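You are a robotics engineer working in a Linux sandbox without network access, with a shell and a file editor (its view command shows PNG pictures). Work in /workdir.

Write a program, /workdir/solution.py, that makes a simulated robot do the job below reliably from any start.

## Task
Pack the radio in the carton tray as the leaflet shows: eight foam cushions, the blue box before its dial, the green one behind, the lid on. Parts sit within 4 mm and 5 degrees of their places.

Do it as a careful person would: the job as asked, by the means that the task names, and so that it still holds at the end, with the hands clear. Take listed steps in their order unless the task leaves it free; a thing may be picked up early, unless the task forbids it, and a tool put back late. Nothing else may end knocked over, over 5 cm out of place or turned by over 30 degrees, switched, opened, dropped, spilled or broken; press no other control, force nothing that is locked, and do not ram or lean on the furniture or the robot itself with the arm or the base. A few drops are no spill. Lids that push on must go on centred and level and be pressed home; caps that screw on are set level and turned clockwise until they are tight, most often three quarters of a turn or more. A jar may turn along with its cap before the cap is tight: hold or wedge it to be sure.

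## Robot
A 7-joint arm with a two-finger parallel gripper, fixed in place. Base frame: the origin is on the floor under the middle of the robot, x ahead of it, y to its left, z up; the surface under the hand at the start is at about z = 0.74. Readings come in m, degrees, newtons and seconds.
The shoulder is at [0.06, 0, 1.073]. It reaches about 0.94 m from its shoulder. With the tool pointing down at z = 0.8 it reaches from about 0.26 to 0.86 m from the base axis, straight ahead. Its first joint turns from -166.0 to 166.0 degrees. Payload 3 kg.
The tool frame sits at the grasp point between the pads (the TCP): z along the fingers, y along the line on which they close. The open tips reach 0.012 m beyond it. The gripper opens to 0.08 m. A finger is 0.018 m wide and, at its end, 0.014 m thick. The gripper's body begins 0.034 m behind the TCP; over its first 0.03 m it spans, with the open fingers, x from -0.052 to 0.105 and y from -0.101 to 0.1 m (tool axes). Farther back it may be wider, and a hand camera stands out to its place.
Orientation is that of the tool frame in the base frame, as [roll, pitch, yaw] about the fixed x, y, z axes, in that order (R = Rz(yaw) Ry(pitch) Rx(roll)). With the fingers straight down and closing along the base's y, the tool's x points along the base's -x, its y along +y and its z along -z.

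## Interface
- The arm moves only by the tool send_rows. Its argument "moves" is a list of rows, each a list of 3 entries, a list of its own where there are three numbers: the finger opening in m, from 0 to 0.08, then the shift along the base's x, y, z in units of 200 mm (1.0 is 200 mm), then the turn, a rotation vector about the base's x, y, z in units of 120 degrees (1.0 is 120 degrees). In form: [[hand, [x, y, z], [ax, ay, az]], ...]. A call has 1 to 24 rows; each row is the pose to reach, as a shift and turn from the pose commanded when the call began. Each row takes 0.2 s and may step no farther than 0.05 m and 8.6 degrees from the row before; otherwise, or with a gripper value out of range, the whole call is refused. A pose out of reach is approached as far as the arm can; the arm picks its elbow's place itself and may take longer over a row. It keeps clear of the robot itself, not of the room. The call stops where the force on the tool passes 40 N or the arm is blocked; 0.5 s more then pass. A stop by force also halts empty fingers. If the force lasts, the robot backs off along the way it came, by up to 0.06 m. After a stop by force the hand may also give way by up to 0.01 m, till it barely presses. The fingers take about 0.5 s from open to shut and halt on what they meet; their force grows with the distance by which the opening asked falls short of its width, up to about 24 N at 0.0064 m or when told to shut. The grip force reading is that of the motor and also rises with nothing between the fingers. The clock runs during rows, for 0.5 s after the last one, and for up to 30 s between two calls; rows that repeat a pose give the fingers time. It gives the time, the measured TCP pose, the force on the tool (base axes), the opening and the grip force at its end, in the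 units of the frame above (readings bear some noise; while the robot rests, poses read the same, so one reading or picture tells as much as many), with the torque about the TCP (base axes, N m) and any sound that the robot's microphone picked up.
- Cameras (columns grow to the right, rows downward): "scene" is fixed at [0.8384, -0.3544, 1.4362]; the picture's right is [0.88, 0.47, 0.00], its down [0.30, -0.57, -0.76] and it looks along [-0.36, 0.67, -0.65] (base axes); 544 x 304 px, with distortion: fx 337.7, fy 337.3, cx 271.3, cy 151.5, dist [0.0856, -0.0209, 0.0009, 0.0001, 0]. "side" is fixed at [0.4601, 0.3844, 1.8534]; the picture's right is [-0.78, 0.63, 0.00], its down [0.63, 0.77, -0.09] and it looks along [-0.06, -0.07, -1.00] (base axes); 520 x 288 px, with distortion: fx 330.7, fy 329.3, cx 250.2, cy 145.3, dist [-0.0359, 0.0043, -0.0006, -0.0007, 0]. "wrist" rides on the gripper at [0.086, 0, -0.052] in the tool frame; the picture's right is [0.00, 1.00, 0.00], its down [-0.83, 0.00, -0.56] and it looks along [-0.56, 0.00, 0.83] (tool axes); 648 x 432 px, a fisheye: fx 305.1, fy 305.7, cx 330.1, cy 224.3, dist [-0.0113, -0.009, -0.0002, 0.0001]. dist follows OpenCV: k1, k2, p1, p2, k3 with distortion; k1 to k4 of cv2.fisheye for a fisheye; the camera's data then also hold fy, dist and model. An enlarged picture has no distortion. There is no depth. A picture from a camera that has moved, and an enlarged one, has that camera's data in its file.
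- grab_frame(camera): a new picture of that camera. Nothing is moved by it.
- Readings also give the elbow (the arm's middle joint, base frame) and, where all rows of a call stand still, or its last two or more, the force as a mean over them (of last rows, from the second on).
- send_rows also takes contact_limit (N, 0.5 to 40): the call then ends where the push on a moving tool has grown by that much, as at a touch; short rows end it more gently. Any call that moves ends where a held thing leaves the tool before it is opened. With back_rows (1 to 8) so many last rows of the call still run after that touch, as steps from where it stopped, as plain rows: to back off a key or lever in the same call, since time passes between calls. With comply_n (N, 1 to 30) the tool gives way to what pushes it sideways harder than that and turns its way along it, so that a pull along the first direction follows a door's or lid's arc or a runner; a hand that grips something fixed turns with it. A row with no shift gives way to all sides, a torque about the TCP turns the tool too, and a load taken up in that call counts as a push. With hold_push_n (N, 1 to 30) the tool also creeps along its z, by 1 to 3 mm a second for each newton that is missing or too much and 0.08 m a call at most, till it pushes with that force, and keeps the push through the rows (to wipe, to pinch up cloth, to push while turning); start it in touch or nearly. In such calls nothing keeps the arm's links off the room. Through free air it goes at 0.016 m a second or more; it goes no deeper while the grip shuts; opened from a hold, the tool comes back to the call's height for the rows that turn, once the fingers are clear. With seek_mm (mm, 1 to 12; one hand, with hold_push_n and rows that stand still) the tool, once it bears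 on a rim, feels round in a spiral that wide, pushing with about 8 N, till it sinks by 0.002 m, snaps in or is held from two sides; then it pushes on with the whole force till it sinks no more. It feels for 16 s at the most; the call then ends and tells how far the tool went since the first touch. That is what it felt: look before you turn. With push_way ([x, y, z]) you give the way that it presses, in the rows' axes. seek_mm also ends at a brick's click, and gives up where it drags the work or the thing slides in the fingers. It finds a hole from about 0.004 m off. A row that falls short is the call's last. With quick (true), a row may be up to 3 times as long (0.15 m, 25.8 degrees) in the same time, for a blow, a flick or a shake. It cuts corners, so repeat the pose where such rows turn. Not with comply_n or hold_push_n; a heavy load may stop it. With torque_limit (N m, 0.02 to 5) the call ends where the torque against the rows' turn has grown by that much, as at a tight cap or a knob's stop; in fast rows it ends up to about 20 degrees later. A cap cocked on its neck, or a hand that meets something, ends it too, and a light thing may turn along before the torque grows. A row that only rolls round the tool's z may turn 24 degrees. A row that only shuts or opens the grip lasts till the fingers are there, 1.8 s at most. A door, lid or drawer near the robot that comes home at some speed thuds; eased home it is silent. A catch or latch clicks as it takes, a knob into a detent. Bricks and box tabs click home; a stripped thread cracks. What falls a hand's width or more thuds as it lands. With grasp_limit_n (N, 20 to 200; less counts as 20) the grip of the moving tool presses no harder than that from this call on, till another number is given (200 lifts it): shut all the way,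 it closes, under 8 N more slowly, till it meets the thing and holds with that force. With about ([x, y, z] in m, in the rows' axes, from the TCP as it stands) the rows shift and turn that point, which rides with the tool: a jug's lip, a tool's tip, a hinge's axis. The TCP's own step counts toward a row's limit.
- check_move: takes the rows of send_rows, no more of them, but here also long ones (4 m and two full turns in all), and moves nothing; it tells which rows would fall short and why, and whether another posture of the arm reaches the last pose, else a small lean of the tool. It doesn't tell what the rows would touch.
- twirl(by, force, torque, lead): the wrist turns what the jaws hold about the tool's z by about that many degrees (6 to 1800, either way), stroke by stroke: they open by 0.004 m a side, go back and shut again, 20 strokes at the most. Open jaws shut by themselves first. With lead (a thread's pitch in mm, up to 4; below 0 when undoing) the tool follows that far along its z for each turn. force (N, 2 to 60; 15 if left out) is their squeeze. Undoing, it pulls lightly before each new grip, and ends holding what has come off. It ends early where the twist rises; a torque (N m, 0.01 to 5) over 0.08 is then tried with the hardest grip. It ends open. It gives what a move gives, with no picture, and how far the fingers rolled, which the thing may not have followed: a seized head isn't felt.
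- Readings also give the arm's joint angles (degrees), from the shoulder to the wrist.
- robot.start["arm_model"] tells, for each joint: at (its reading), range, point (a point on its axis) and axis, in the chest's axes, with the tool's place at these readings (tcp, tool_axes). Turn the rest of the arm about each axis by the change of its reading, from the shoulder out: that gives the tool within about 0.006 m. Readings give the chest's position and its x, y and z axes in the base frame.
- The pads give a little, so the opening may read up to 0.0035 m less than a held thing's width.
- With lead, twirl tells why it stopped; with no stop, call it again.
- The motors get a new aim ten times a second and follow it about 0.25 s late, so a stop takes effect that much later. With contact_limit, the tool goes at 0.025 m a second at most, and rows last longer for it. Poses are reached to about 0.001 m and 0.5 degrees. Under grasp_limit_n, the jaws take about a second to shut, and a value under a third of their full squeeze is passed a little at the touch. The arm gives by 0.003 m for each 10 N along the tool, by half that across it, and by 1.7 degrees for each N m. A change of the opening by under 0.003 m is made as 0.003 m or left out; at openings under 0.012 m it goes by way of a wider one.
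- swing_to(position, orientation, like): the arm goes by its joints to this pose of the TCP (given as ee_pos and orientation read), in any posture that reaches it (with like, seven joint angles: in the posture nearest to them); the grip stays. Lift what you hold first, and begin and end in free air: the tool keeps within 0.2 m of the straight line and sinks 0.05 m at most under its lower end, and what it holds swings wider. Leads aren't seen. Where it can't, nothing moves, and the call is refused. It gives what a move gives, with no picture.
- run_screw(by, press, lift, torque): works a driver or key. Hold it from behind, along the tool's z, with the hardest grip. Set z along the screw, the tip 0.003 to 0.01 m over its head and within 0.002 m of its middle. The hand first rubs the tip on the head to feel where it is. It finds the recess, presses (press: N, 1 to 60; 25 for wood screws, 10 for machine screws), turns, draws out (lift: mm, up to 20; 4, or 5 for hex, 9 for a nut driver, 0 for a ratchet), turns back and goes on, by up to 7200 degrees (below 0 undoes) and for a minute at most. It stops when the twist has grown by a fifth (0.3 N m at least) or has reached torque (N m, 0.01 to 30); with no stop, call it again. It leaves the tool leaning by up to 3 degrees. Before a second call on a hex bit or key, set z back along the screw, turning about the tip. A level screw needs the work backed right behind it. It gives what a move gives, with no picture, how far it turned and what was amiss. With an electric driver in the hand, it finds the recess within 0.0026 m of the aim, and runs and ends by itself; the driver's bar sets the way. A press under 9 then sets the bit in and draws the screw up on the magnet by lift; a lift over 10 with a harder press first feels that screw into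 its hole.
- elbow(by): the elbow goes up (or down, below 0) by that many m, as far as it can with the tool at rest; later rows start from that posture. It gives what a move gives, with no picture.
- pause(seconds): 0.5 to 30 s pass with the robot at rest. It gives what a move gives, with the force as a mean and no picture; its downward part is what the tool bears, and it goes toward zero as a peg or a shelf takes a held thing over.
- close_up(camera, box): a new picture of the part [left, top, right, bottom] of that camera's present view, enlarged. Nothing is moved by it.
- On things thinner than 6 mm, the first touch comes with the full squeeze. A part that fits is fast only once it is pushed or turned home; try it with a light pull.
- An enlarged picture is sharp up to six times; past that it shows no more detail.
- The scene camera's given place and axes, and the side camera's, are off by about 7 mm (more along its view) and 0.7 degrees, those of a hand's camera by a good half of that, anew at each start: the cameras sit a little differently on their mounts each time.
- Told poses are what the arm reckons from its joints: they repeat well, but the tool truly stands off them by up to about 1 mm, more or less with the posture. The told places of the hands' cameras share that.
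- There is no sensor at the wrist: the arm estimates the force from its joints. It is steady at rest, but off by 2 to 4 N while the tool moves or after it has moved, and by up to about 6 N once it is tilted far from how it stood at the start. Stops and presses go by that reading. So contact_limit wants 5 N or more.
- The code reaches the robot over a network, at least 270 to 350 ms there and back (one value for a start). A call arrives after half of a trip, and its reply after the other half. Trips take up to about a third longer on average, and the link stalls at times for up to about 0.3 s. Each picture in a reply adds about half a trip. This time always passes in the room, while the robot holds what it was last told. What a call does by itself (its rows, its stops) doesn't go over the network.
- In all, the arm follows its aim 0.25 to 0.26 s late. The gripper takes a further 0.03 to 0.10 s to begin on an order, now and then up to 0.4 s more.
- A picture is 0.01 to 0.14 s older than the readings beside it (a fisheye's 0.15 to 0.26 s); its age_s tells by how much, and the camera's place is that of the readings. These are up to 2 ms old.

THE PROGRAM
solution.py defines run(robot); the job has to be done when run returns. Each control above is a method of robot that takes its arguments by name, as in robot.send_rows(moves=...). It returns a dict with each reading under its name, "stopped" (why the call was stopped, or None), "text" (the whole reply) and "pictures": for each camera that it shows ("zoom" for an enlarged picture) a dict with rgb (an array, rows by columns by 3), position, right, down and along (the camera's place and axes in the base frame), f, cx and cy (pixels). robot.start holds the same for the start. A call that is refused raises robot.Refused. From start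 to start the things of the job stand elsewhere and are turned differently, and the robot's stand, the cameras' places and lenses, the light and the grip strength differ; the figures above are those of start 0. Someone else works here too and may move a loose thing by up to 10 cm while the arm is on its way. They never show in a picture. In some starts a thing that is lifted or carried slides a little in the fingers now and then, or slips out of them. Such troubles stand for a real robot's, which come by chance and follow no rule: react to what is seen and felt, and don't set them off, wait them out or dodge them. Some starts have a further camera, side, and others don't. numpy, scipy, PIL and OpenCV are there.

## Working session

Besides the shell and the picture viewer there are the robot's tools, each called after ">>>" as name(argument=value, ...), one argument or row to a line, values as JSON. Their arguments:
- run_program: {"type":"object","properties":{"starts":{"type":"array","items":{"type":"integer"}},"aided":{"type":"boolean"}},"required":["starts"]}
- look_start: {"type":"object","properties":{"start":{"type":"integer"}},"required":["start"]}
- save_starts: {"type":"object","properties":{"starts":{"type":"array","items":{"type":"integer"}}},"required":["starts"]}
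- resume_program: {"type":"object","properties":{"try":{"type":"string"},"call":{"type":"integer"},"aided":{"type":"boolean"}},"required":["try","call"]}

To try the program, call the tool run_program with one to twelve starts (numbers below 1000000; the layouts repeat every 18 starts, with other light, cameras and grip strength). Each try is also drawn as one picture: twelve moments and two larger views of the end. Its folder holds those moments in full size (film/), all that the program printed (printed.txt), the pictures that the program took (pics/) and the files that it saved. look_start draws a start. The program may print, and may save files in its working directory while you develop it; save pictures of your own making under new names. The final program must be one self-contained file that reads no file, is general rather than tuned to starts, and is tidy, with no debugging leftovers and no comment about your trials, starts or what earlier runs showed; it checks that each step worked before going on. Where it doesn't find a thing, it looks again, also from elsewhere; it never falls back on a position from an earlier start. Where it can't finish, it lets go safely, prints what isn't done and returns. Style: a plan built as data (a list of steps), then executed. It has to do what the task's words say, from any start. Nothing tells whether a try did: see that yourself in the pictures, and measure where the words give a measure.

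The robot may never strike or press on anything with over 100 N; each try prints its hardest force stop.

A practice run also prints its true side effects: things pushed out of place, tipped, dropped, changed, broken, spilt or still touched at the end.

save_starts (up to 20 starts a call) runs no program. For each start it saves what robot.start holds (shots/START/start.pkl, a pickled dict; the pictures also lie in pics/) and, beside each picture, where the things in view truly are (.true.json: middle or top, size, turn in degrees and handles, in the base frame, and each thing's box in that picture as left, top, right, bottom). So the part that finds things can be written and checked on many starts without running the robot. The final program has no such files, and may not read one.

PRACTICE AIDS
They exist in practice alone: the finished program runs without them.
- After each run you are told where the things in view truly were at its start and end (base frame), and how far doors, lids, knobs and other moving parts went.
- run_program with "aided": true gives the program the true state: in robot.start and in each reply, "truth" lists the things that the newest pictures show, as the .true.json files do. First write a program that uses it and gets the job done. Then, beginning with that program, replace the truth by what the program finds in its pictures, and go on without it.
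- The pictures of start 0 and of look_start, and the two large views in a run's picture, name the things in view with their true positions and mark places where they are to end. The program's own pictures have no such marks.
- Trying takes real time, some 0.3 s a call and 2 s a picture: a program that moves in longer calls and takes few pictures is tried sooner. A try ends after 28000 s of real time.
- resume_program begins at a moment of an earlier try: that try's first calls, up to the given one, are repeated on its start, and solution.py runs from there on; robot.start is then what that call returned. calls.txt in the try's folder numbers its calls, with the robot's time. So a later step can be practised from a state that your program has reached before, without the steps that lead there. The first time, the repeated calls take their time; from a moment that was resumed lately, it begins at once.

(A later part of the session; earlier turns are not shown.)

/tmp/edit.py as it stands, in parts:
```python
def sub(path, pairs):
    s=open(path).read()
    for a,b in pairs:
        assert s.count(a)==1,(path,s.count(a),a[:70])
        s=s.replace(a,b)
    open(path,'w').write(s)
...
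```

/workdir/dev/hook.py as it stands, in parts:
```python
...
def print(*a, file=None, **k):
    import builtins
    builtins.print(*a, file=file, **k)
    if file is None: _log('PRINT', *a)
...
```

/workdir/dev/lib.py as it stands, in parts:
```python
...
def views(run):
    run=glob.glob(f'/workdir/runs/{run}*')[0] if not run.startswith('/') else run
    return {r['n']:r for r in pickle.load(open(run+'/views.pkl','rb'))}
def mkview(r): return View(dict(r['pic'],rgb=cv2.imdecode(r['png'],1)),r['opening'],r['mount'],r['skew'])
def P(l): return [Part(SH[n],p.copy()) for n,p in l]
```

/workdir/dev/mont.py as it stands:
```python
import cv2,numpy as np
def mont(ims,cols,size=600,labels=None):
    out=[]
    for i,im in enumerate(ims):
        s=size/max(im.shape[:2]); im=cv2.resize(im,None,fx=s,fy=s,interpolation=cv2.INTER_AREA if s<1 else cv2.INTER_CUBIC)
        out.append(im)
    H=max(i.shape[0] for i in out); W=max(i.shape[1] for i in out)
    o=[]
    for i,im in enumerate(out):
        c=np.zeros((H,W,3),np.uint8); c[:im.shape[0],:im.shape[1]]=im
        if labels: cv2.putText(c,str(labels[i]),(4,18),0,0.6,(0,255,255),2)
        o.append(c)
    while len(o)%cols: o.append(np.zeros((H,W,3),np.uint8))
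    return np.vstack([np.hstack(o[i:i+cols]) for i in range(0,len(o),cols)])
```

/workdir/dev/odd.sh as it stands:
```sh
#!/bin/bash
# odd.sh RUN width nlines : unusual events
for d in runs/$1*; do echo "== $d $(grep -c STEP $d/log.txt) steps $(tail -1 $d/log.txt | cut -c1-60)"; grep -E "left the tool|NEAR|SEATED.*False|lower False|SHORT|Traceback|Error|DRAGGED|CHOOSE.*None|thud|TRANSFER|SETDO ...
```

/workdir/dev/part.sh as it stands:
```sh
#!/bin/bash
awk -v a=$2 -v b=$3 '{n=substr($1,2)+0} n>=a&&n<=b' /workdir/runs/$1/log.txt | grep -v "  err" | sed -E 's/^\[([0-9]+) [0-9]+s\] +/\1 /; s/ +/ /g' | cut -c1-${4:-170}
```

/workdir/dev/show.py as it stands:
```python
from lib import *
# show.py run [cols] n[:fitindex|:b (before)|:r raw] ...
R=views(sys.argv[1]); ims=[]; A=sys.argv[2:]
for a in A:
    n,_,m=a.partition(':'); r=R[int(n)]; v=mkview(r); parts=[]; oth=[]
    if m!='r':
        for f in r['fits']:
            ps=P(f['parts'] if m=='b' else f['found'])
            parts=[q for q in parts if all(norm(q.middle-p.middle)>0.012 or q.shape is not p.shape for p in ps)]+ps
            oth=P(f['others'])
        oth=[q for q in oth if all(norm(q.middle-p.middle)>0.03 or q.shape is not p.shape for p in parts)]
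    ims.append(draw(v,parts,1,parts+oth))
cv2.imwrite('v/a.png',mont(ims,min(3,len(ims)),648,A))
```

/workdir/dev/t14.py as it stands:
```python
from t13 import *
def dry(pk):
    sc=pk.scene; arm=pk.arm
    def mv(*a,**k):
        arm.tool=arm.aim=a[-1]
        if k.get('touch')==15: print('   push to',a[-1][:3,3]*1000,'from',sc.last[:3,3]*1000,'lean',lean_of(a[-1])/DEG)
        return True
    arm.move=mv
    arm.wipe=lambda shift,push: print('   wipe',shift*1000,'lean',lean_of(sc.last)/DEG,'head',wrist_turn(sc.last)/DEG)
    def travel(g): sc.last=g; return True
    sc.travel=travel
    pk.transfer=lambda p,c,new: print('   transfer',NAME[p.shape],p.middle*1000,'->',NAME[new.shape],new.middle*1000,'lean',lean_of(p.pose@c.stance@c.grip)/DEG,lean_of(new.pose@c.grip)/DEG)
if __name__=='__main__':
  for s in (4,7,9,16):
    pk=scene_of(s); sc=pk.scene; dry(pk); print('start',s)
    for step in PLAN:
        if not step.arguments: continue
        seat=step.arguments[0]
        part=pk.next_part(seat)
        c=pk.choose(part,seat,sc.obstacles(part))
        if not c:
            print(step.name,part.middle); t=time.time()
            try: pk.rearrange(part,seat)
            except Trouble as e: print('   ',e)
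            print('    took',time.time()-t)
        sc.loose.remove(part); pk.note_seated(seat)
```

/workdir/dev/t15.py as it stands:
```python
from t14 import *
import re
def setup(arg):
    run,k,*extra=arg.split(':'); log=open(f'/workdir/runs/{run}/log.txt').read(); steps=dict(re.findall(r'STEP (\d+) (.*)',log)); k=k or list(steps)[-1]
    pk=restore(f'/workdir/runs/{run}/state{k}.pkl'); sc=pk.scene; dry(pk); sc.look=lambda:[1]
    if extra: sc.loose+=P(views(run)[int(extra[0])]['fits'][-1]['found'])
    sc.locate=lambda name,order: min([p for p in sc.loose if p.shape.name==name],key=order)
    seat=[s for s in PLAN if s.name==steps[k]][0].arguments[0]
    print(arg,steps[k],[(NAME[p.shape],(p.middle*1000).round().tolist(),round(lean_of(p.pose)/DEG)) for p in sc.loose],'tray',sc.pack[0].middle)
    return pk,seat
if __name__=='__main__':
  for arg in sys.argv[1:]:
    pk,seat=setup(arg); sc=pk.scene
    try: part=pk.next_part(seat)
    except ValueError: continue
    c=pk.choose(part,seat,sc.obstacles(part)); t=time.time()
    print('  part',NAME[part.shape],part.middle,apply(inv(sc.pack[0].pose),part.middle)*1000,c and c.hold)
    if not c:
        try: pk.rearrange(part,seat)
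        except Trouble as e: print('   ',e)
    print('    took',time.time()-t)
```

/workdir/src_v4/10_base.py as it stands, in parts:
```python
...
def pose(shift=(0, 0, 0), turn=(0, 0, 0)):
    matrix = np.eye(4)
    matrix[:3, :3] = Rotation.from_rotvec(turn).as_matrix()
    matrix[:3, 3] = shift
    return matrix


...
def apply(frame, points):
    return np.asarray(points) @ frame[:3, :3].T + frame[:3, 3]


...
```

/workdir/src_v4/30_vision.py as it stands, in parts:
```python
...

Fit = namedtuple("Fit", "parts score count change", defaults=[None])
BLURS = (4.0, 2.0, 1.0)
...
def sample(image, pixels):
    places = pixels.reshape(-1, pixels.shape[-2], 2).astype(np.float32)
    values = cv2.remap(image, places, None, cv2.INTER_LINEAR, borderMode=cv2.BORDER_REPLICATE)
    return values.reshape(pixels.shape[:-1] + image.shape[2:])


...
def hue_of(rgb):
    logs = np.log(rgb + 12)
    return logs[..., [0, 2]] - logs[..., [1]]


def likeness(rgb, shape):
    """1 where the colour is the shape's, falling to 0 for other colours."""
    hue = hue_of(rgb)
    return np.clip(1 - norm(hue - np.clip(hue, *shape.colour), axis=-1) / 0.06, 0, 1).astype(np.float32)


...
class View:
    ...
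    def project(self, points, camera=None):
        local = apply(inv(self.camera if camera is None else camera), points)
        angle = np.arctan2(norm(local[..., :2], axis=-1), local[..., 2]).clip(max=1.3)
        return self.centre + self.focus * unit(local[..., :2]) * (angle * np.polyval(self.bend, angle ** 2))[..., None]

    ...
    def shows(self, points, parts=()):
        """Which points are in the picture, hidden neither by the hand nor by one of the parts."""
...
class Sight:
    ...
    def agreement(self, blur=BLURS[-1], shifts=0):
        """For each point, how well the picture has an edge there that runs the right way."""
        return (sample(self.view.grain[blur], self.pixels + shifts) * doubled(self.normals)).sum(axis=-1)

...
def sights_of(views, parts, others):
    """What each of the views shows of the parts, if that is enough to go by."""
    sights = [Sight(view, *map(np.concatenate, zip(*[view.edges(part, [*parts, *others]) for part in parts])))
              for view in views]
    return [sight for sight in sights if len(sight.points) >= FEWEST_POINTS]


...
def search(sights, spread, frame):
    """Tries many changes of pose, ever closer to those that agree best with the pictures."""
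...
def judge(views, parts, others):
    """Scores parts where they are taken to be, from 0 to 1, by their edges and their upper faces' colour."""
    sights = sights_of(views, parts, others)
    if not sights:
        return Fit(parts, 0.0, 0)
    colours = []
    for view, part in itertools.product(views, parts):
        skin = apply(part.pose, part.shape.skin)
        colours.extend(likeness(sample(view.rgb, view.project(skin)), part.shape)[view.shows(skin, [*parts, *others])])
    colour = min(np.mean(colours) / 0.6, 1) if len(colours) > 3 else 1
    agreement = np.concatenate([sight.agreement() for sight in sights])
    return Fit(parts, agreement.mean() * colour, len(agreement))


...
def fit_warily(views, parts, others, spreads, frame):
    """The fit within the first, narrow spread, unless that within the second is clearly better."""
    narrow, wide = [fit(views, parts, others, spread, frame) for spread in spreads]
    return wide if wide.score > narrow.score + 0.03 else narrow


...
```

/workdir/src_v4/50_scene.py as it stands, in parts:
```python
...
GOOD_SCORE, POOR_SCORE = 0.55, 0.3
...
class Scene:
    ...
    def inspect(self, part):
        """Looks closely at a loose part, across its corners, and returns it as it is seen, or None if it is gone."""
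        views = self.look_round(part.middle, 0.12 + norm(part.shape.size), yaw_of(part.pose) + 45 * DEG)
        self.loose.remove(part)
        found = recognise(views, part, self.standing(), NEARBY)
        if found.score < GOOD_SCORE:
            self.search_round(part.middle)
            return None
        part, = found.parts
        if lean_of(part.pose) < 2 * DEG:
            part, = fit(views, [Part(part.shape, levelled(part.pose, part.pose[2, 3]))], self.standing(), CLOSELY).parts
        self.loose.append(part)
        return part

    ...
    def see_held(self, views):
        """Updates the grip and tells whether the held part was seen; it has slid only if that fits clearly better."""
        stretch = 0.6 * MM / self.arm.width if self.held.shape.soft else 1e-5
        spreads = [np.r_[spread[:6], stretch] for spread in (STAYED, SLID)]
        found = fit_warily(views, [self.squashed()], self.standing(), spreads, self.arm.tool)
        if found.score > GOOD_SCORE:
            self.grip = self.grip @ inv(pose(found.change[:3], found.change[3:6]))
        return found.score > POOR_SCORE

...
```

```bash
cd /workdir; dev/odd.sh 039 170 22; cd dev; python t15.py 039_start56: 039_start55:19 2>&1 | cut -c1-600
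```

```text
== runs/039_start55 19 steps [453 1032s] END real 1120 cpu 161
[74 176s] lower False [ 0.3  0.2 37.9][-0.1  0.1  0.1] [-0.2 -0.3 -0.1]
[80 185s] lower False [ 0.2  0.5 38.4][0.1 0.1 0.1] [ 0.3  0.1 -2.1]
[80 185s] SETDOWN [377.  567.6 750. ] lean 3 head 61
[172 377s] STOP MEDDLE the held thing left the tool [516.1 420.7 919.3] F [0.6, -1.1, -0.2] w 0.0279
[193 419s] NEAR [517. 421. 860.] [('shallo', [513, 442, 757], 0), ('foam c', [563, 374, 772], 0), ('foam c', [430, 425, 779], 17), ('foam c', [463, 509, 772], 0), ('foam 
[197 450s] SEATED False low (71, 46, 3.7, 180)
[201 460s] SEATED False low (71, 46, 3.7, 180)
[205 468s] TRANSFER radio [533. 435. 828.] -> radio lean 27 head -105
[213 485s] SETDOWN [621.3 164.4 750. ] lean 0 head 111
[248 558s] SEATED False low (-71, -46, 3.7, 0)
[253 570s] SEATED False low (-71, -46, 3.7, 0)
[253 570s] SEATED False low (71, -46, 3.7, 90)
[257 581s] SEATED False low (71, -46, 3.7, 90)
[271 606s] lower False [ 0.   0.3 38.2][2.7 0.2 0.2] [ 0.  -0.7 -0.4]
[275 611s] lower False [-0.1 -0.3 38.4][-0.1  0.2 -0.3] [ 0.  -0.1 -1.6]
[275 611s] SETDOWN [377.  567.6 750. ] lean 3 head -27
[290 642s] FINDPACK [539.2 428.4 756.8]
[294 652s] SEATED False low (-71, 46, 3.7, 270)
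[299 664s] SEATED False low (-71, 46, 3.7, 270)
[402 881s] STOP MEDDLE the held thing left the tool [564.1 491.6 968.6] F [1.0, 0.6, -0.8] w 0.0266
[410 894s] NEAR [564. 492. 919.] [('shallo', [540, 432, 757], 0), ('foam c', [622, 451, 772], 0), ('foam c', [489, 499, 772], 0), ('foam c', [591, 365, 772], 0), ('red ta
[435 958s] STOP MEDDLE the held thing left the tool [684.  182.4 975.5] F [0.7, -1.6, -0.8] w 0.0266
== runs/039_start56 10 steps [203 525s] END real 600 cpu 99
[139 346s] STOP MEDDLE the held thing left the tool [694.9 116.3 918.5] F [-0.3, -2.5, 1.4] w 0.0281
[147 360s] NEAR [695. 116. 859.] [('red ta', [696, 84, 802], 0)]
[186 455s] STOP MEDDLE the held thing left the tool [686.9 250.8 975.2] F [0.6, -0.6, -0.7] w 0.0265
[194 469s] NEAR [687. 251. 926.] [('foam c', [696, 317, 772], 0), ('blue l', [632, 268, 747], 90)]
[202 502s] CHOOSE blueflat (0, -64.5, -18, 0) None
[202 502s] DRAGGED from blueflat [631.  267.7 747.6] tilt 0
[202 502s] DRAGGED to False [631.  267.7 747.6] lean 10
[202 502s] PRINT Stopped because the blue box can't be gripped where it is. Not done: blue box, green box, high cushion 1, high cushion 2, high cushion 3, high cushion 4,
[203 525s] SCORE low 0.5/0,0.4/0,0.5/0,0.4/0,260.4/30,346.2/39,237.9/6,146.1/3 radio 0.0/0 blue  85.9/2 green 430.2/20 lid 329.9/20
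== runs/039_start57 19 steps [439 1053s] END real 1163 cpu 133
[81 204s] NEAR [197. 545. 777.] [('foam c', [138, 615, 777], 0), ('foam c', [232, 609, 777], 0)]
[167 399s] STOP MEDDLE the held thing left the tool [572.3 279.4 918.3] F [1.3, -1.3, 0.1] w 0.028
[176 416s] NEAR [572. 279. 859.] [('red ta', [574, 215, 802], 0)]
[217 511s] STOP MEDDLE the held thing left the tool [676.7 186.2 974.5] F [-0.7, -1.5, 0.0] w 0.0267
[225 526s] NEAR [677. 187. 926.] [('blue l', [685, 113, 811], 0), ('green ', [717, 82, 811], 0)]
[401 954s] STOP MEDDLE the held thing left the tool [723.  336.4 926.5] F [-0.5, -0.7, -1.0] w 0.028
[409 967s] NEAR [723. 337. 898.] [('carton', [753, 300, 773], 0)]
[439 1053s] SCORE low 0.6/0,0.5/0,1.1/0,1.1/0 high 1.0,1.8,0.5,0.5 radio 0.0/0 blue  0.8/0 green 1.7/0 lid 1.0/0
== runs/039_start59 20 steps [399 1222s] END real 1324 cpu 355
[145 350s] STOP MEDDLE the held thing left the tool [604.7 164.6 919.8] F [0.2, -2.3, -0.9] w 0.0279
[153 363s] NEAR [605. 165. 860.] [('foam c', [617, 240, 772], 0), ('red ta', [603, 93, 816], 16)]
[193 459s] STOP row 7: the held thing left the tool [664.7  30.4 974.8] F [3.7, -1.8, 0.2] w 0.0 heard: thud
[201 474s] NEAR [665.  30. 925.] [('blue l', [677, -30, 809], 0), ('carton', [754, 123, 773], 0)]
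[245 586s] STOP MEDDLE the held thing left the tool [694.4 168.9 995. ] F [0.5, 0.1, 0.3] w 0.0267
[266 651s] NEAR [695. 168. 946.] [('foam c', [617, 240, 772], 0), ('carton', [754, 123, 773], 0)]
[274 691s] CHOOSE greenflat (0, 64.5, -18, 180) None
[274 691s] TRANSFER greenflat [622.  31. 756.] -> greenflat lean 0 head -36
[280 724s] SETDOWN [601.   16.7 750. ] lean 0 head -1
[296 757s] CHOOSE greenflat (0, 64.5, -18, 180) None
[296 757s] TRANSFER greenflat [601.  17. 756.] -> green lean 35 head -178
[309 815s] CHOOSE greenflat (0, 64.5, -18, 180) None
[309 815s] TRANSFER greenflat [601.  17. 756.] -> green lean 35 head -178
[322 873s] CHOOSE greenflat (0, 64.5, -18, 180) None
[322 873s] TRANSFER greenflat [601.  17. 756.] -> green lean 35 head -178
[335 931s] CHOOSE greenflat (0, 64.5, -18, 180) None
[335 931s] TRANSFER greenflat [601.  17. 756.] -> green lean 35 head -178
[348 990s] CHOOSE greenflat (0, 64.5, -18, 180) None
[348 990s] TRANSFER greenflat [601.  17. 756.] -> green lean 35 head -178
[361 1048s] CHOOSE greenflat (0, 64.5, -18, 180) None
[361 1048s] TRANSFER greenflat [601.  17. 756.] -> green lean 35 head -178
[374 1107s] CHOOSE greenflat (0, 64.5, -18, 180) None
== runs/039_start60 6 steps [213 553s] END real 629 cpu 128
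[140 341s] STOP MEDDLE the held thing left the tool [457.2 366.2 918.4] F [0.9, -0.2, -0.3] w 0.0279
[188 477s] NEAR [457. 366. 859.] [('shallo', [431, 314, 757], 0), ('foam c', [375, 377, 772], 0), ('foam c', [465, 391, 772], 0), ('foam c', [487, 252, 772], 0), ('red ta
[198 517s] FINDPACK [445.3 358.7 756.8]
[208 541s] FINDPACK [424.5 355.8 756.8]
[212 551s] PRINT Stopped because the pack isn't to be seen. Not done: radio, find the dial, blue box, green box, high cushion 1, high cushion 2, high cushion 3, high cush
[213 553s] SCORE low 1.4/0,0.6/0,0.5/0,1.1/0,288.1/1,378.4/20,320.9/15,244.4/40 radio 1.0/0 blue  342.5/30 green 385.7/30 lid 364.5/30
== runs/039_start61 22 steps [504 1271s] END real 1373 cpu 156
[93 231s] STOP row 4: the held thing left the tool [352.4 493.7 834.3] F [0.3, 1.5, 0.6] w 0.0
[101 246s] NEAR [331. 497. 812.] [('foam c', [258, 552, 777], 0), ('foam c', [357, 512, 777], 0), ('foam c', [392, 576, 777], 90)]
[151 377s] NEAR [258. 553. 777.] [('foam c', [298, 518, 777], 0), ('foam c', [319, 631, 777], 90)]
[191 479s] STOP MEDDLE the held thing left the tool [632.5 371.6 919.2] F [-0.3, -0.1, 1.4] w 0.0281
[199 494s] NEAR [633. 371. 859.] [('shallo', [611, 396, 757], 0), ('foam c', [527, 402, 772], 0), ('foam c', [651, 470, 772], 0), ('foam c', [572, 321, 773], 4), ('foam c
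[241 602s] STOP MEDDLE the held thing left the tool [830.8  47.3 975.5] F [-0.1, 0.6, 0.6] w 0.0269
[249 618s] NEAR [831.  47. 925.] [('blue l', [844, 11, 811], 0), ('green ', [870, -24, 811], 0)]
[290 722s] STOP MEDDLE the held thing left the tool [870.3 -22.7 997.5] F [-0.1, -1.0, 1.4] w 0.0269
[298 738s] NEAR [871. -22. 946.] [('green ', [871, -23, 811], 0)]
[448 1133s] CHOOSE lid (0, 0, 85.5, 0) None
[448 1133s] DRAGGED from lid [927.6 188.9 761.1] tilt 0
[452 1148s] DRAGGED to True [827.7 193.6 761.1] lean 15
[469 1189s] STOP MEDDLE the held thing left the tool [789.6 244.  927.4] F [-0.3, 1.0, 0.7] w 0.0281
[477 1203s] NEAR [790. 244. 898.] [('carton', [824, 197, 773], 0)]
[504 1271s] SCORE low 1.0/0,0.7/0,0.9/0,0.5/0 high 1.4,1.6,1.7,0.9 radio 1.0/0 blue  1.9/1 green 1.9/0 lid 1.0/0
039_start56: blue box [('lid', [875.0, 163.0, 757.0], 0), ('high', [316.0, 634.0, 771.0], 0), ('high', [512.0, 564.0, 772.0], 0), ('high', [373.0, 568.0, 771.0], 0), ('high', [451.0, 633.0, 771.0], 0), ('green', [829.0, -53.0, 803.0], 0), ('blueflat', [631.0, 267.0, 747.0], 1)] tray [0.65 0.39 0.76]
  part blueflat [0.63 0.27 0.75] [-35.72 118.59   7.41] None
    the blue box can't be gripped where it is
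    took 23.130911827087402
039_start55:19 green box [('lid', [802.0, 242.0, 758.0], 0), ('high', [311.0, 633.0, 771.0], 0), ('high', [245.0, 698.0, 770.0], 0), ('high', [381.0, 704.0, 771.0], 0), ('high', [447.0, 640.0, 772.0], 0), ('greenflat', [667.0, 206.0, 755.0], 1)] tray [0.54 0.43 0.76]
  part greenflat [0.67 0.21 0.76] [-196.56  168.13   15.46] None
   push to [655.64 240.48 763.22] from [640.23 285.94 813.22] lean 0.0
    took 20.81083917617798
```

```bash
cd /workdir; cat dev/t19.py; cat dev/state.py; dev/part.sh 039_start59 266 300 200 | grep -v -E "discover_level|adopt|is_seated|see_group"
```

```text
# Monte Carlo: a cap lands near its path in any rest pose; is there a plan?
from t14 import *
import io,contextlib
rng=np.random.default_rng(int(sys.argv[1])); res=Counter(); t0=time.time()
tip=Rotation.align_vectors([[0,0,1]],[[-1,-1,1]])[0].as_rotvec()
while time.time()-t0<float(sys.argv[2]):
    s=rng.integers(18); pk=scene_of(s); sc=pk.scene; dry(pk)
    if len(sc.loose)<12: continue
    steps=[st for st in PLAN if st.arguments]; k=rng.choice([0,1,2,3,7,8,9,10])
    for st in steps[:k+1]:
        seat=st.arguments[0]; part=pk.next_part(seat); sc.loose.remove(part)
        if st is not steps[k]: pk.note_seated(seat)
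    u=rng.random(); xy=(1-u)*part.middle[:2]+u*pk.seat_pose(seat)[:2,3]+rng.normal(size=2)*0.05
    kind=rng.choice(['low','high','tip'],p=[.2,.2,.6]); new=Part(LOW_CAP if kind=='low' else HIGH_CAP,upright(*xy,0.745,rng.random()*7))
    if kind=='tip':
        new.pose=new.pose@pose(turn=tip); new.pose[2,3]+=rng.choice([0.740,0.749])-new.outline[:,2].min()
    if touches(new.outline,sc.standing(),2*MM,0) or sc.is_on_pack(new) or sc.depth(new.middle)<-0.03: continue
    sc.loose.append(new); want=seat
    if (kind=='low')!=(seat.shape is LOW_CAP):   # it is needed for the last seat of its kind
        if seat.shape is LOW_CAP: want=seat
    o=sc.obstacles(new); f=io.StringIO()
    if pk.choose(new,want,o): r='direct'
    else:
        try:
            with contextlib.redirect_stdout(f): pk.rearrange(new,want)
            r=f.getvalue().split()[0]
        except Trouble: r='NONE'
    res[kind,r]+=1
    if r in('NONE','push'): print(r,s,steps[k].name,kind,'r=%.2f'%norm(xy-SHOULDER[:2]),'rel tray',(apply(inv(sc.pack[0].pose),new.middle)*1000).round()[:2],'nearest %.0f'%min(norm(p.middle[:2]-xy)*1000 for p in o),flush=True)
print(sorted(res.items()))
from lib import *
class FakeRobot:
    Refused=Exception
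    def __init__(s): s.start=pickle.load(open('/workdir/shots/0/start.pkl','rb'))
def restore(path):
    st=pickle.load(open(path,'rb'))
    pk=Packer(FakeRobot(),[TRAY]+[seat.shape for step in PLAN for seat in step.arguments]); sc=pk.scene
    sc.mount,sc.skew,sc.loose,sc.pack,sc.racks=st['mount'],st['skew'],P(st['loose']),P(st['pack']),{SH[k]:Part(RACK,v) for k,v in st['racks'].items()} if isinstance(st['racks'],dict) else dict(enumerate(P(st['racks']))); vars(sc.arm).update(st['arm'])
    sc.places=P(st.get('vacated',[])); pk.dial_known=st.get('dial',False); pk.seated={PLAN[n].arguments[0]:sc.pack[i] for n,i in st['seated']}
    return pk
266 discover 6 [('high', [311, 465, 771], 0), ('greenflat', [621, 30, 756], 0)] missing {}
266 NEAR [695. 168. 946.] [('foam c', [617, 240, 772], 0), ('carton', [754, 123, 773], 0)]
270 STEP 12 green box
274 v85+86 inspect greenflatx1 0.89/318 moved [ 0.9 -0.8 -0.1][-0.5 -0.2 -0. ] vs [-0.2 -0.2 0.1] yaw -0.1 tilt 0.2/90
274 v85+86 inspect greenflatx1 0.89/318 moved [0. 0. 0.][-0.1 0. -0. ] vs [-0.2 -0.2 0.1] yaw -0.1 tilt 0.1/90
274 CHOOSE greenflat (0, 64.5, -18, 180) None
274 TRANSFER greenflat [622. 31. 756.] -> greenflat lean 0 head -36
276 v87 pick greenflatx1 0.95/128 moved [ 0.1 -0.1 1. ][0.1 0. 0. ] vs [-0.1 -0.1 1.1] yaw -0.1 tilt 0.0/90
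279 fingers 0 -> 74.1 F [ 2. -0.1 1. ]
280 SETDOWN [601. 16.7 750. ] lean 0 head -1
283 v88 see_held greenflatx1 0.41/91 moved [-0.3 0.9 -0. ][ 0.3 0.1 -0.1] 
285 STOP row 1: touch [601.2 17.2 762.6] F [1.0, -2.3, 0.0] w 0.0744
291 STEP 13 green box
296 v91+92 inspect greenflatx1 0.88/318 moved [ 0.4 0.4 -0.7][ 0.1 -0. 0. ] vs [-0.3 0. 0.2] yaw -0.1 tilt 0.0/90
296 v91+92 inspect greenflatx1 0.88/318 moved [0. 0. 0.][-0. 0. -0.] vs [-0.3 0. 0.2] yaw -0.1 tilt 0.0/90
296 CHOOSE greenflat (0, 64.5, -18, 180) None
296 TRANSFER greenflat [601. 17. 756.] -> green lean 35 head -178
299 v93 pick greenflatx1 0.45/107 moved [0.3 0.2 0.7][-0.1 -0. -0.1] vs [-0.6 0. 0.9] yaw -0.2 tilt 0.1/90
```

```bash
cd /workdir; python dev/show.py 039_start59 91 92 93 93:r 98 98:r
```

```text
(no output)
```

View /workdir/v/a.png

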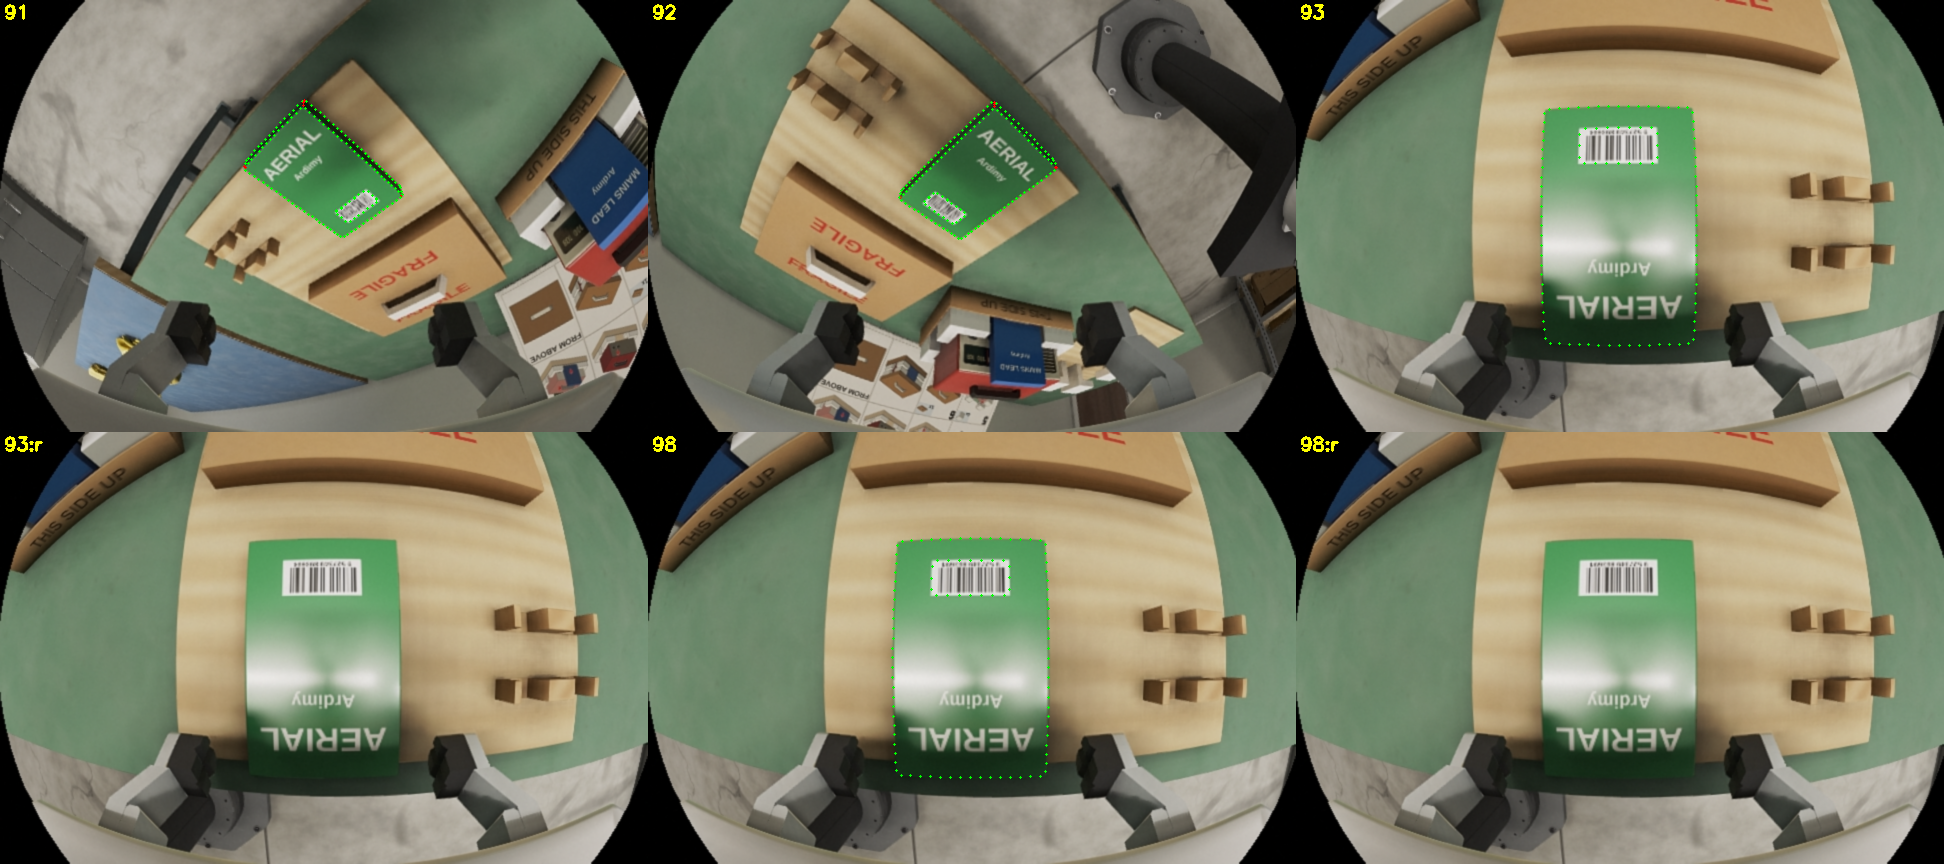

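```bash
cd /workdir; cat > dev/t21.py <<'E'
import re,glob,collections,numpy as np
D=collections.defaultdict(list)
for f in sorted(glob.glob('/workdir/runs/0[23][0-9]_*/log.txt')):
    if f.split('/')[3][:3]<'028': continue
    for l in open(f):
        m=re.search(r'v([\d+]+) (pick|inspect|see_held|see_group|is_seated|find_dial) (\w+)x(\d+) ([-\d.]+)/(\d+)',l)
        if m: D[m[2],m[3]].append((float(m[5]),f.split('/')[3][:12].replace('_start','s'),m[1]))
for k,v in sorted(D.items()):
    v.sort(); s=np.array([x[0] for x in v]); print(k,len(v),'pct5/50',np.percentile(s,[5,50]).round(2),' '.join(f'{a}:{b}:{c}' for a,b,c in v[:4]))
E
python dev/t21.py
```

```text
('find_dial', 'tray') 36 pct5/50 [0.79 0.81] 0.78:029s22:47 0.78:031s41:59 0.79:029s29:59 0.79:034s49:47
('inspect', 'blue') 88 pct5/50 [0.77 0.8 ] 0.76:028s10:48+49 0.76:028s10:48+49 0.76:028s3:72+73 0.76:028s3:72+73
('inspect', 'blueedge') 1 pct5/50 [0.23 0.23] 0.23:028s1:56+57
('inspect', 'blueflat') 2 pct5/50 [0.91 0.91] 0.91:039s56:64+65 0.91:039s56:64+65
('inspect', 'green') 95 pct5/50 [0.74 0.77] 0.71:028s10:55+56 0.71:028s10:55+56 0.74:029s22:55+56 0.74:029s34:55+56
('inspect', 'greenedge') 3 pct5/50 [0.22 0.83] 0.15:028s3:79+80 0.83:028s6:98+99 0.83:028s6:98+99
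('inspect', 'greenflat') 20 pct5/50 [0.88 0.89] 0.88:039s59:111+112 0.88:039s59:111+112 0.88:039s59:116+117 0.88:039s59:116+117
('inspect', 'high') 354 pct5/50 [0.08 0.76] 0.0:028s6:161+162 0.0:028s6:187+188 0.0:029s27:28+29 0.0:029s29:40+41
('inspect', 'lid') 86 pct5/50 [0.7  0.74] 0.25:031s36:97+98 0.7:028s10:92+93 0.7:028s10:92+93 0.7:030s34:5+6
('inspect', 'low') 432 pct5/50 [0.68 0.73] 0.0:034s53:140+141 0.03:038s53:16+17 0.06:038s53:9+10 0.21:028s3:139+140
('inspect', 'radio') 125 pct5/50 [0.81 0.83] 0.8:028s1:49+50 0.8:028s1:49+50 0.81:028s10:41+42 0.81:028s10:41+42
('inspect', 'tray') 153 pct5/50 [0.72 0.83] 0.7:031s48:7+8 0.7:031s48:7+8 0.71:029s38:7+8 0.71:031s41:7+8
('is_seated', 'blue') 332 pct5/50 [0.78 0.83] 0.64:028s6:261+262 0.69:028s6:259+260 0.7:028s6:243+244 0.71:028s6:185+186
('is_seated', 'green') 272 pct5/50 [0.76 0.81] 0.72:034s52:133+134 0.73:034s52:135+136 0.74:031s46:68+69 0.74:037s52:4+5
('is_seated', 'high') 624 pct5/50 [0.67 0.76] 0.0:034s52:163+164 0.01:034s52:169+170 0.01:034s53:136+137 0.04:034s52:163+164
('is_seated', 'lid') 28 pct5/50 [0.65 0.68] 0.63:037s52:35+36 0.65:031s48:90+91 0.66:029s22:89+90 0.66:031s46:110+111
('is_seated', 'low') 724 pct5/50 [0.63 0.72] 0.41:039s55:63+64 0.5:028s4:118+119 0.5:028s8:130+131 0.5:028s8:136+137
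('is_seated', 'radio') 36 pct5/50 [0.75 0.79] 0.74:034s49:45+46 0.74:034s50:61+62 0.75:028s10:45+46 0.75:028s6:80+81
('pick', 'blue') 43 pct5/50 [0.91 0.93] 0.85:034s51:50 0.86:034s50:91 0.91:028s10:50 0.91:029s22:50
('pick', 'green') 47 pct5/50 [0.86 0.91] 0.0:034s52:154 0.85:034s52:144 0.86:034s52:149 0.87:034s49:65
('pick', 'greenedge') 1 pct5/50 [0.96 0.96] 0.96:028s6:100
('pick', 'greenflat') 9 pct5/50 [0.36 0.4 ] 0.36:039s59:103 0.36:039s59:98 0.4:039s59:113 0.4:039s59:118
('pick', 'high') 161 pct5/50 [0.75 0.83] -0.0:029s33:90 0.0:031s45:64 0.0:031s46:90 0.0:031s47:64
('pick', 'lid') 35 pct5/50 [0.81 0.84] 0.29:031s36:94 0.8:038s53:3 0.81:029s27:115 0.81:031s36:106
('pick', 'low') 213 pct5/50 [0.73 0.8 ] -0.02:031s41:19 -0.01:028s8:77 0.0:029s29:37 0.01:029s27:25
('pick', 'radio') 64 pct5/50 [0.85 0.9 ] 0.84:029s22:43 0.85:028s8:178 0.85:028s8:186 0.85:028s8:218
('see_group', 'radio') 365 pct5/50 [0.67 0.76] 0.07:034s52:163+164 0.58:034s53:136+137 0.62:038s53:5+6 0.63:034s52:133+134
('see_group', 'tray') 1280 pct5/50 [0.68 0.77] 0.0:028s8:147 0.0:028s8:148 0.0:039s60:44+45+46 0.0:039s60:66+67
('see_held', 'blue') 71 pct5/50 [0.86 0.9 ] 0.84:034s53:68 0.85:028s6:87 0.85:034s49:52 0.85:039s61:88
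('see_held', 'green') 74 pct5/50 [0.72 0.89] 0.48:029s27:74 0.5:029s27:72 0.57:029s25:59 0.65:029s25:58
('see_held', 'greenflat') 1 pct5/50 [0.41 0.41] 0.41:039s59:88
('see_held', 'high') 157 pct5/50 [0.62 0.75] 0.57:028s6:232 0.59:028s1:114 0.6:028s6:233 0.61:028s6:216
('see_held', 'lid') 29 pct5/50 [0.61 0.73] 0.59:031s40:97 0.6:029s38:97 0.62:038s53:4 0.65:028s10:95
('see_held', 'low') 223 pct5/50 [0.7 0.8] 0.59:031s40:38 0.63:029s38:34 0.64:028s6:67 0.66:028s4:62
('see_held', 'radio') 98 pct5/50 [0.77 0.83] 0.75:028s10:44 0.75:029s22:44 0.77:028s8:155 0.77:028s8:163
```

```bash
cd /workdir; python dev/show.py 029_start27 72 74:r 70:r; cp v/a.png v/b.png; python - <<'E'
import sys; sys.path.insert(0,'dev')
from lib import *
R=views('029_start27')
for n in (72,74):
    r=R[n]; v=mkview(r); f=[f for f in r['fits'] if f['who']=='see_held'][0]; p=P(f['found'])
    s=sights_of([v],p,P(f['others']))[0]; skin=apply(p[0].pose,p[0].shape.skin)
    print(s.agreement().mean(), likeness(sample(v.rgb,v.project(skin)),p[0].shape).round(1), v.shows(skin,p).astype(int)); print(hue_of(sample(v.rgb,v.project(skin))).round(2)[::3])
E
```

```text
0.8891311299335564 [0.  0.1 0.  0.3 0.  0.  0.  0.  0.  0.3 0.5 0.9 1.  1.  1. ] [1 1 1 1 1 1 1 1 1 1 1 1 1 1 1]
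[[-0.26 -0.3 ]
 [-0.29 -0.3 ]
 [-0.24 -0.31]
 [-0.29 -0.3 ]
 [-0.37 -0.33]]
0.8658214878149603 [0.  0.4 0.  0.  0.  0.  0.  0.  0.  0.3 0.5 0.9 1.  1.  1. ] [1 1 1 1 1 1 1 1 1 1 1 1 1 1 1]
[[-0.25 -0.3 ]
 [-0.25 -0.27]
 [-0.23 -0.27]
 [-0.29 -0.3 ]
 [-0.38 -0.36]]
```

View /workdir/v/a.png

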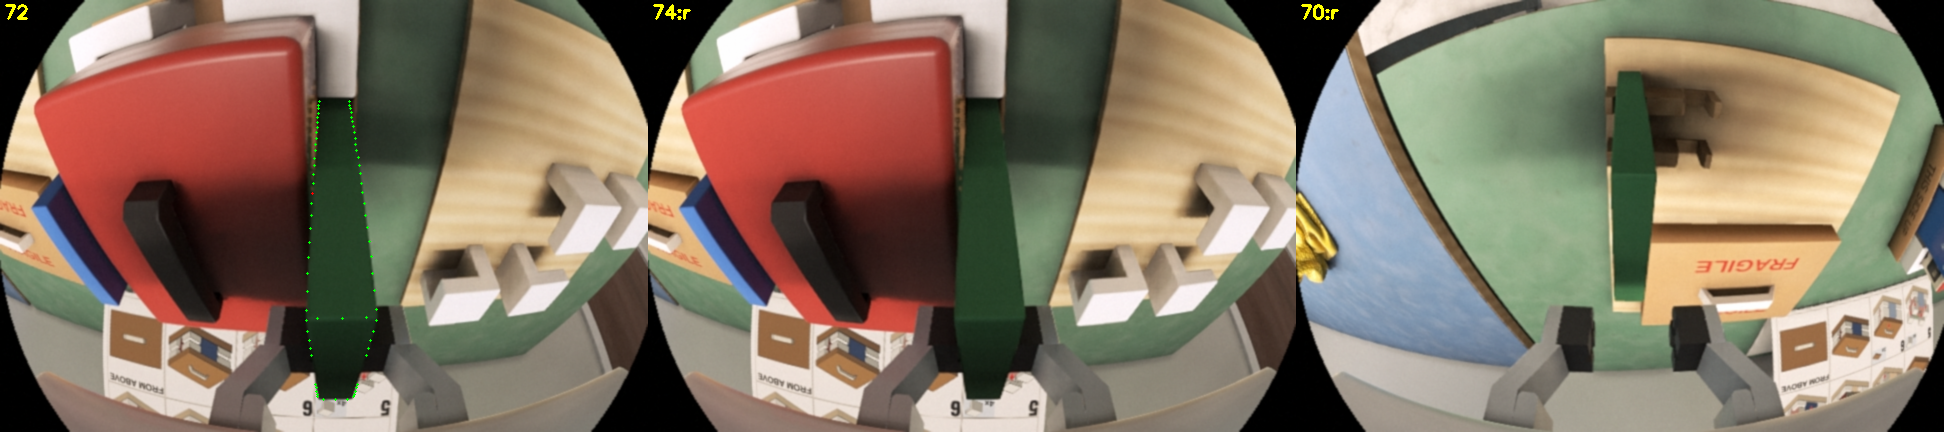

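```bash
cd /workdir; cat > /tmp/e1.py <<'E'
import sys; sys.path.insert(0,'/tmp')
from edit import *
sub('src/30_vision.py',[
('Fit = namedtuple("Fit", "parts score count change", defaults=[None])','Fit = namedtuple("Fit", "parts edges score count change", defaults=[None])'),
('''    """Scores parts where they are taken to be, from 0 to 1, by their edges and their upper faces' colour."""''',
 '''    """Rates parts where they are taken to be, from 0 to 1: by their edges, and by these and their colour (score)."""'''),
('return Fit(parts, 0.0, 0)','return Fit(parts, 0.0, 0.0, 0)'),
('return Fit(parts, agreement.mean() * colour, len(agreement))','return Fit(parts, agreement.mean(), agreement.mean() * colour, len(agreement))'),
('return wide if wide.score > narrow.score + 0.03 else narrow','return wide if wide.edges > narrow.edges + 0.03 else narrow'),
])
sub('src/50_scene.py',[
('''        if found.score > GOOD_SCORE:
            self.grip = self.grip @ inv(pose(found.change[:3], found.change[3:6]))
        return found.score > POOR_SCORE''','''        if found.edges > GOOD_SCORE:
            self.grip = self.grip @ inv(pose(found.change[:3], found.change[3:6]))
        return found.edges > POOR_SCORE'''),
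])
sub('src/60_steps.py',[
('''        if found.score < GOOD_SCORE:
            return False
        part.pose = found.parts[0].pose''','''        if found.edges < GOOD_SCORE:
            return False
        part.pose = found.parts[0].pose'''),
])
E
python /tmp/e1.py; cat dev/lib.py | head -60; cat > dev/t22.py <<'E'
# edge-only scores of picks that had a low score
from lib import *
import glob
for run in sorted(glob.glob('/workdir/runs/03[1-9]_*'))+sorted(glob.glob('/workdir/runs/029_*')):
    try: R=views(run.split('/')[-1])
    except Exception as e: continue
    for n,r in R.items():
        for f in r['fits']:
            if f['who'] in('pick','see_held') and f['score']<0.58:
                j=judge([mkview(r)],P(f['found']),P(f['others'])); print(run[-11:],n,f['who'],f['found'][0][0],round(f['score'],2),'edges',round(j.edges,2),j.count)
E
./build.sh dev; cd dev; python t22.py
```

```text
import sys,pickle,time,glob,json
sys.path.insert(0,'/workdir/dev')
from mont import mont
exec(''.join(open(f).read() for f in sorted(glob.glob('/workdir/src/*.py'))))
np.set_printoptions(precision=2,suppress=True,linewidth=170)
KIND={'shallow carton tray':TRAY,'red table radio':RADIO,'blue lead box':BLUE_BOX,'green aerial box':GREEN_BOX,'carton lid with a handle':LID}
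def true_parts(T):
    out=[]
    for x in T:
        if x['name']=='foam cushion cap':
            if x['tilt']<45: sh,yaw=LOW_CAP,x['yaw']
            else: sh,yaw=HIGH_CAP,x['yaw']+HIGH_OFF
        elif x['name'] in KIND: sh,yaw=KIND[x['name']],x['yaw']
        else: continue
        out.append(Part(sh,upright(x['centre'][0],x['centre'][1],x['foot_top_z'][0],yaw*DEG)))
    return out
HIGH_OFF=45
def draw(view,parts,scale=2,others=None,hand=False):
    im=cv2.resize(view.rgb.clip(0,255).astype(np.uint8)[...,::-1],None,fx=scale,fy=scale,interpolation=cv2.INTER_CUBIC)
    for p in parts:
        s=sights_of([view],[p],[q for q in (others or parts) if q is not p])
        if not s: continue
        s=s[0]; a=s.agreement()
        for u,v in zip(s.pixels,a): cv2.circle(im,tuple(((u+0.5)*scale-0.5).round().astype(int).tolist()),1 if scale<2 else 2,(0,255,0) if v>0.4 else (0,0,255),-1)
    if hand:
        e=edges_of(view.hand,0.002)
        for u in view.project(apply(view.tool,e.points)): cv2.circle(im,tuple(((u+0.5)*scale-0.5).round().astype(int).tolist()),1,(255,255,0),-1)
    return im
def load(s):
    d=pickle.load(open(f'/workdir/runs/008_start{s}/set.pkl','rb'))
    st=d['start']; tool=pose(st['ee_pos'],Rotation.from_euler('xyz',st['orientation'],degrees=True).as_rotvec())
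    return d,inv(tool)@told_pose(d['startcam'])
def diff(a,b,period=2*np.pi):
    return np.r_[(a[:3,3]-b[:3,3])/MM,wrap(yaw_of(a)-yaw_of(b),period)/DEG,lean_of(a)/DEG]
def truth(s):
    t={}
    for c in ('scene','wrist','side'):
        try: L=json.load(open(f'/workdir/shots/{s}/pics/000_{c}.true.json'))['things']
        except FileNotFoundError: continue
        for x in L: t[(x['name'],tuple(x['centre']))]=x
    return list(t.values())
SH=dict(zip('tray radio lid low high blue green blueflat blueedge greenflat greenedge rack'.split(),SHAPES+[RACK])); NAME={v:k for k,v in SH.items()}
SH.update({'cushion that opens upward':LOW_CAP,'cushion that opens downward':HIGH_CAP,'blue box':BLUE_BOX,'green box':GREEN_BOX})
def views(run):
    run=glob.glob(f'/workdir/runs/{run}*')[0] if not run.startswith('/') else run
    return {r['n']:r for r in pickle.load(open(run+'/views.pkl','rb'))}
def mkview(r): return View(dict(r['pic'],rgb=cv2.imdecode(r['png'],1)),r['opening'],r['mount'],r['skew'])
def P(l): return [Part(SH[n],p.copy()) for n,p in l]
1624 solution.py
031_start36 94 pick lid 0.29 edges 0.29 119
031_start41 19 pick low -0.02 edges -0.03 153
031_start45 64 pick high 0.0 edges 0.12 112
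031_start46 90 pick high 0.0 edges 0.18 117
031_start47 64 pick high 0.0 edges 0.25 123
034_start49 86 pick high 0.0 edges 0.1 116
034_start52 45 pick low 0.01 edges 0.14 130
034_start52 154 pick green 0.0 edges 0.35 75
039_start57 25 pick low 0.02 edges 0.12 152
039_start59 88 see_held greenflat 0.41 edges 0.9 91
039_start59 93 pick greenflat 0.45 edges 0.96 107
039_start59 98 pick greenflat 0.36 edges 0.97 107
039_start59 103 pick greenflat 0.36 edges 0.97 107
039_start59 108 pick greenflat 0.41 edges 0.97 107
039_start59 113 pick greenflat 0.4 edges 0.96 107
039_start59 118 pick greenflat 0.4 edges 0.96 107
039_start59 123 pick greenflat 0.4 edges 0.97 107
039_start59 128 pick greenflat 0.4 edges 0.97 107
039_start61 45 pick low 0.03 edges 0.25 130
029_start25 59 see_held green 0.57 edges 0.86 76
029_start27 25 pick low 0.01 edges 0.08 151
029_start27 72 see_held green 0.5 edges 0.89 74
029_start27 74 see_held green 0.48 edges 0.87 74
029_start29 37 pick low 0.0 edges 0.09 130
029_start33 90 pick high -0.0 edges -0.01 116
029_start34 64 pick high 0.02 edges 0.08 121
```

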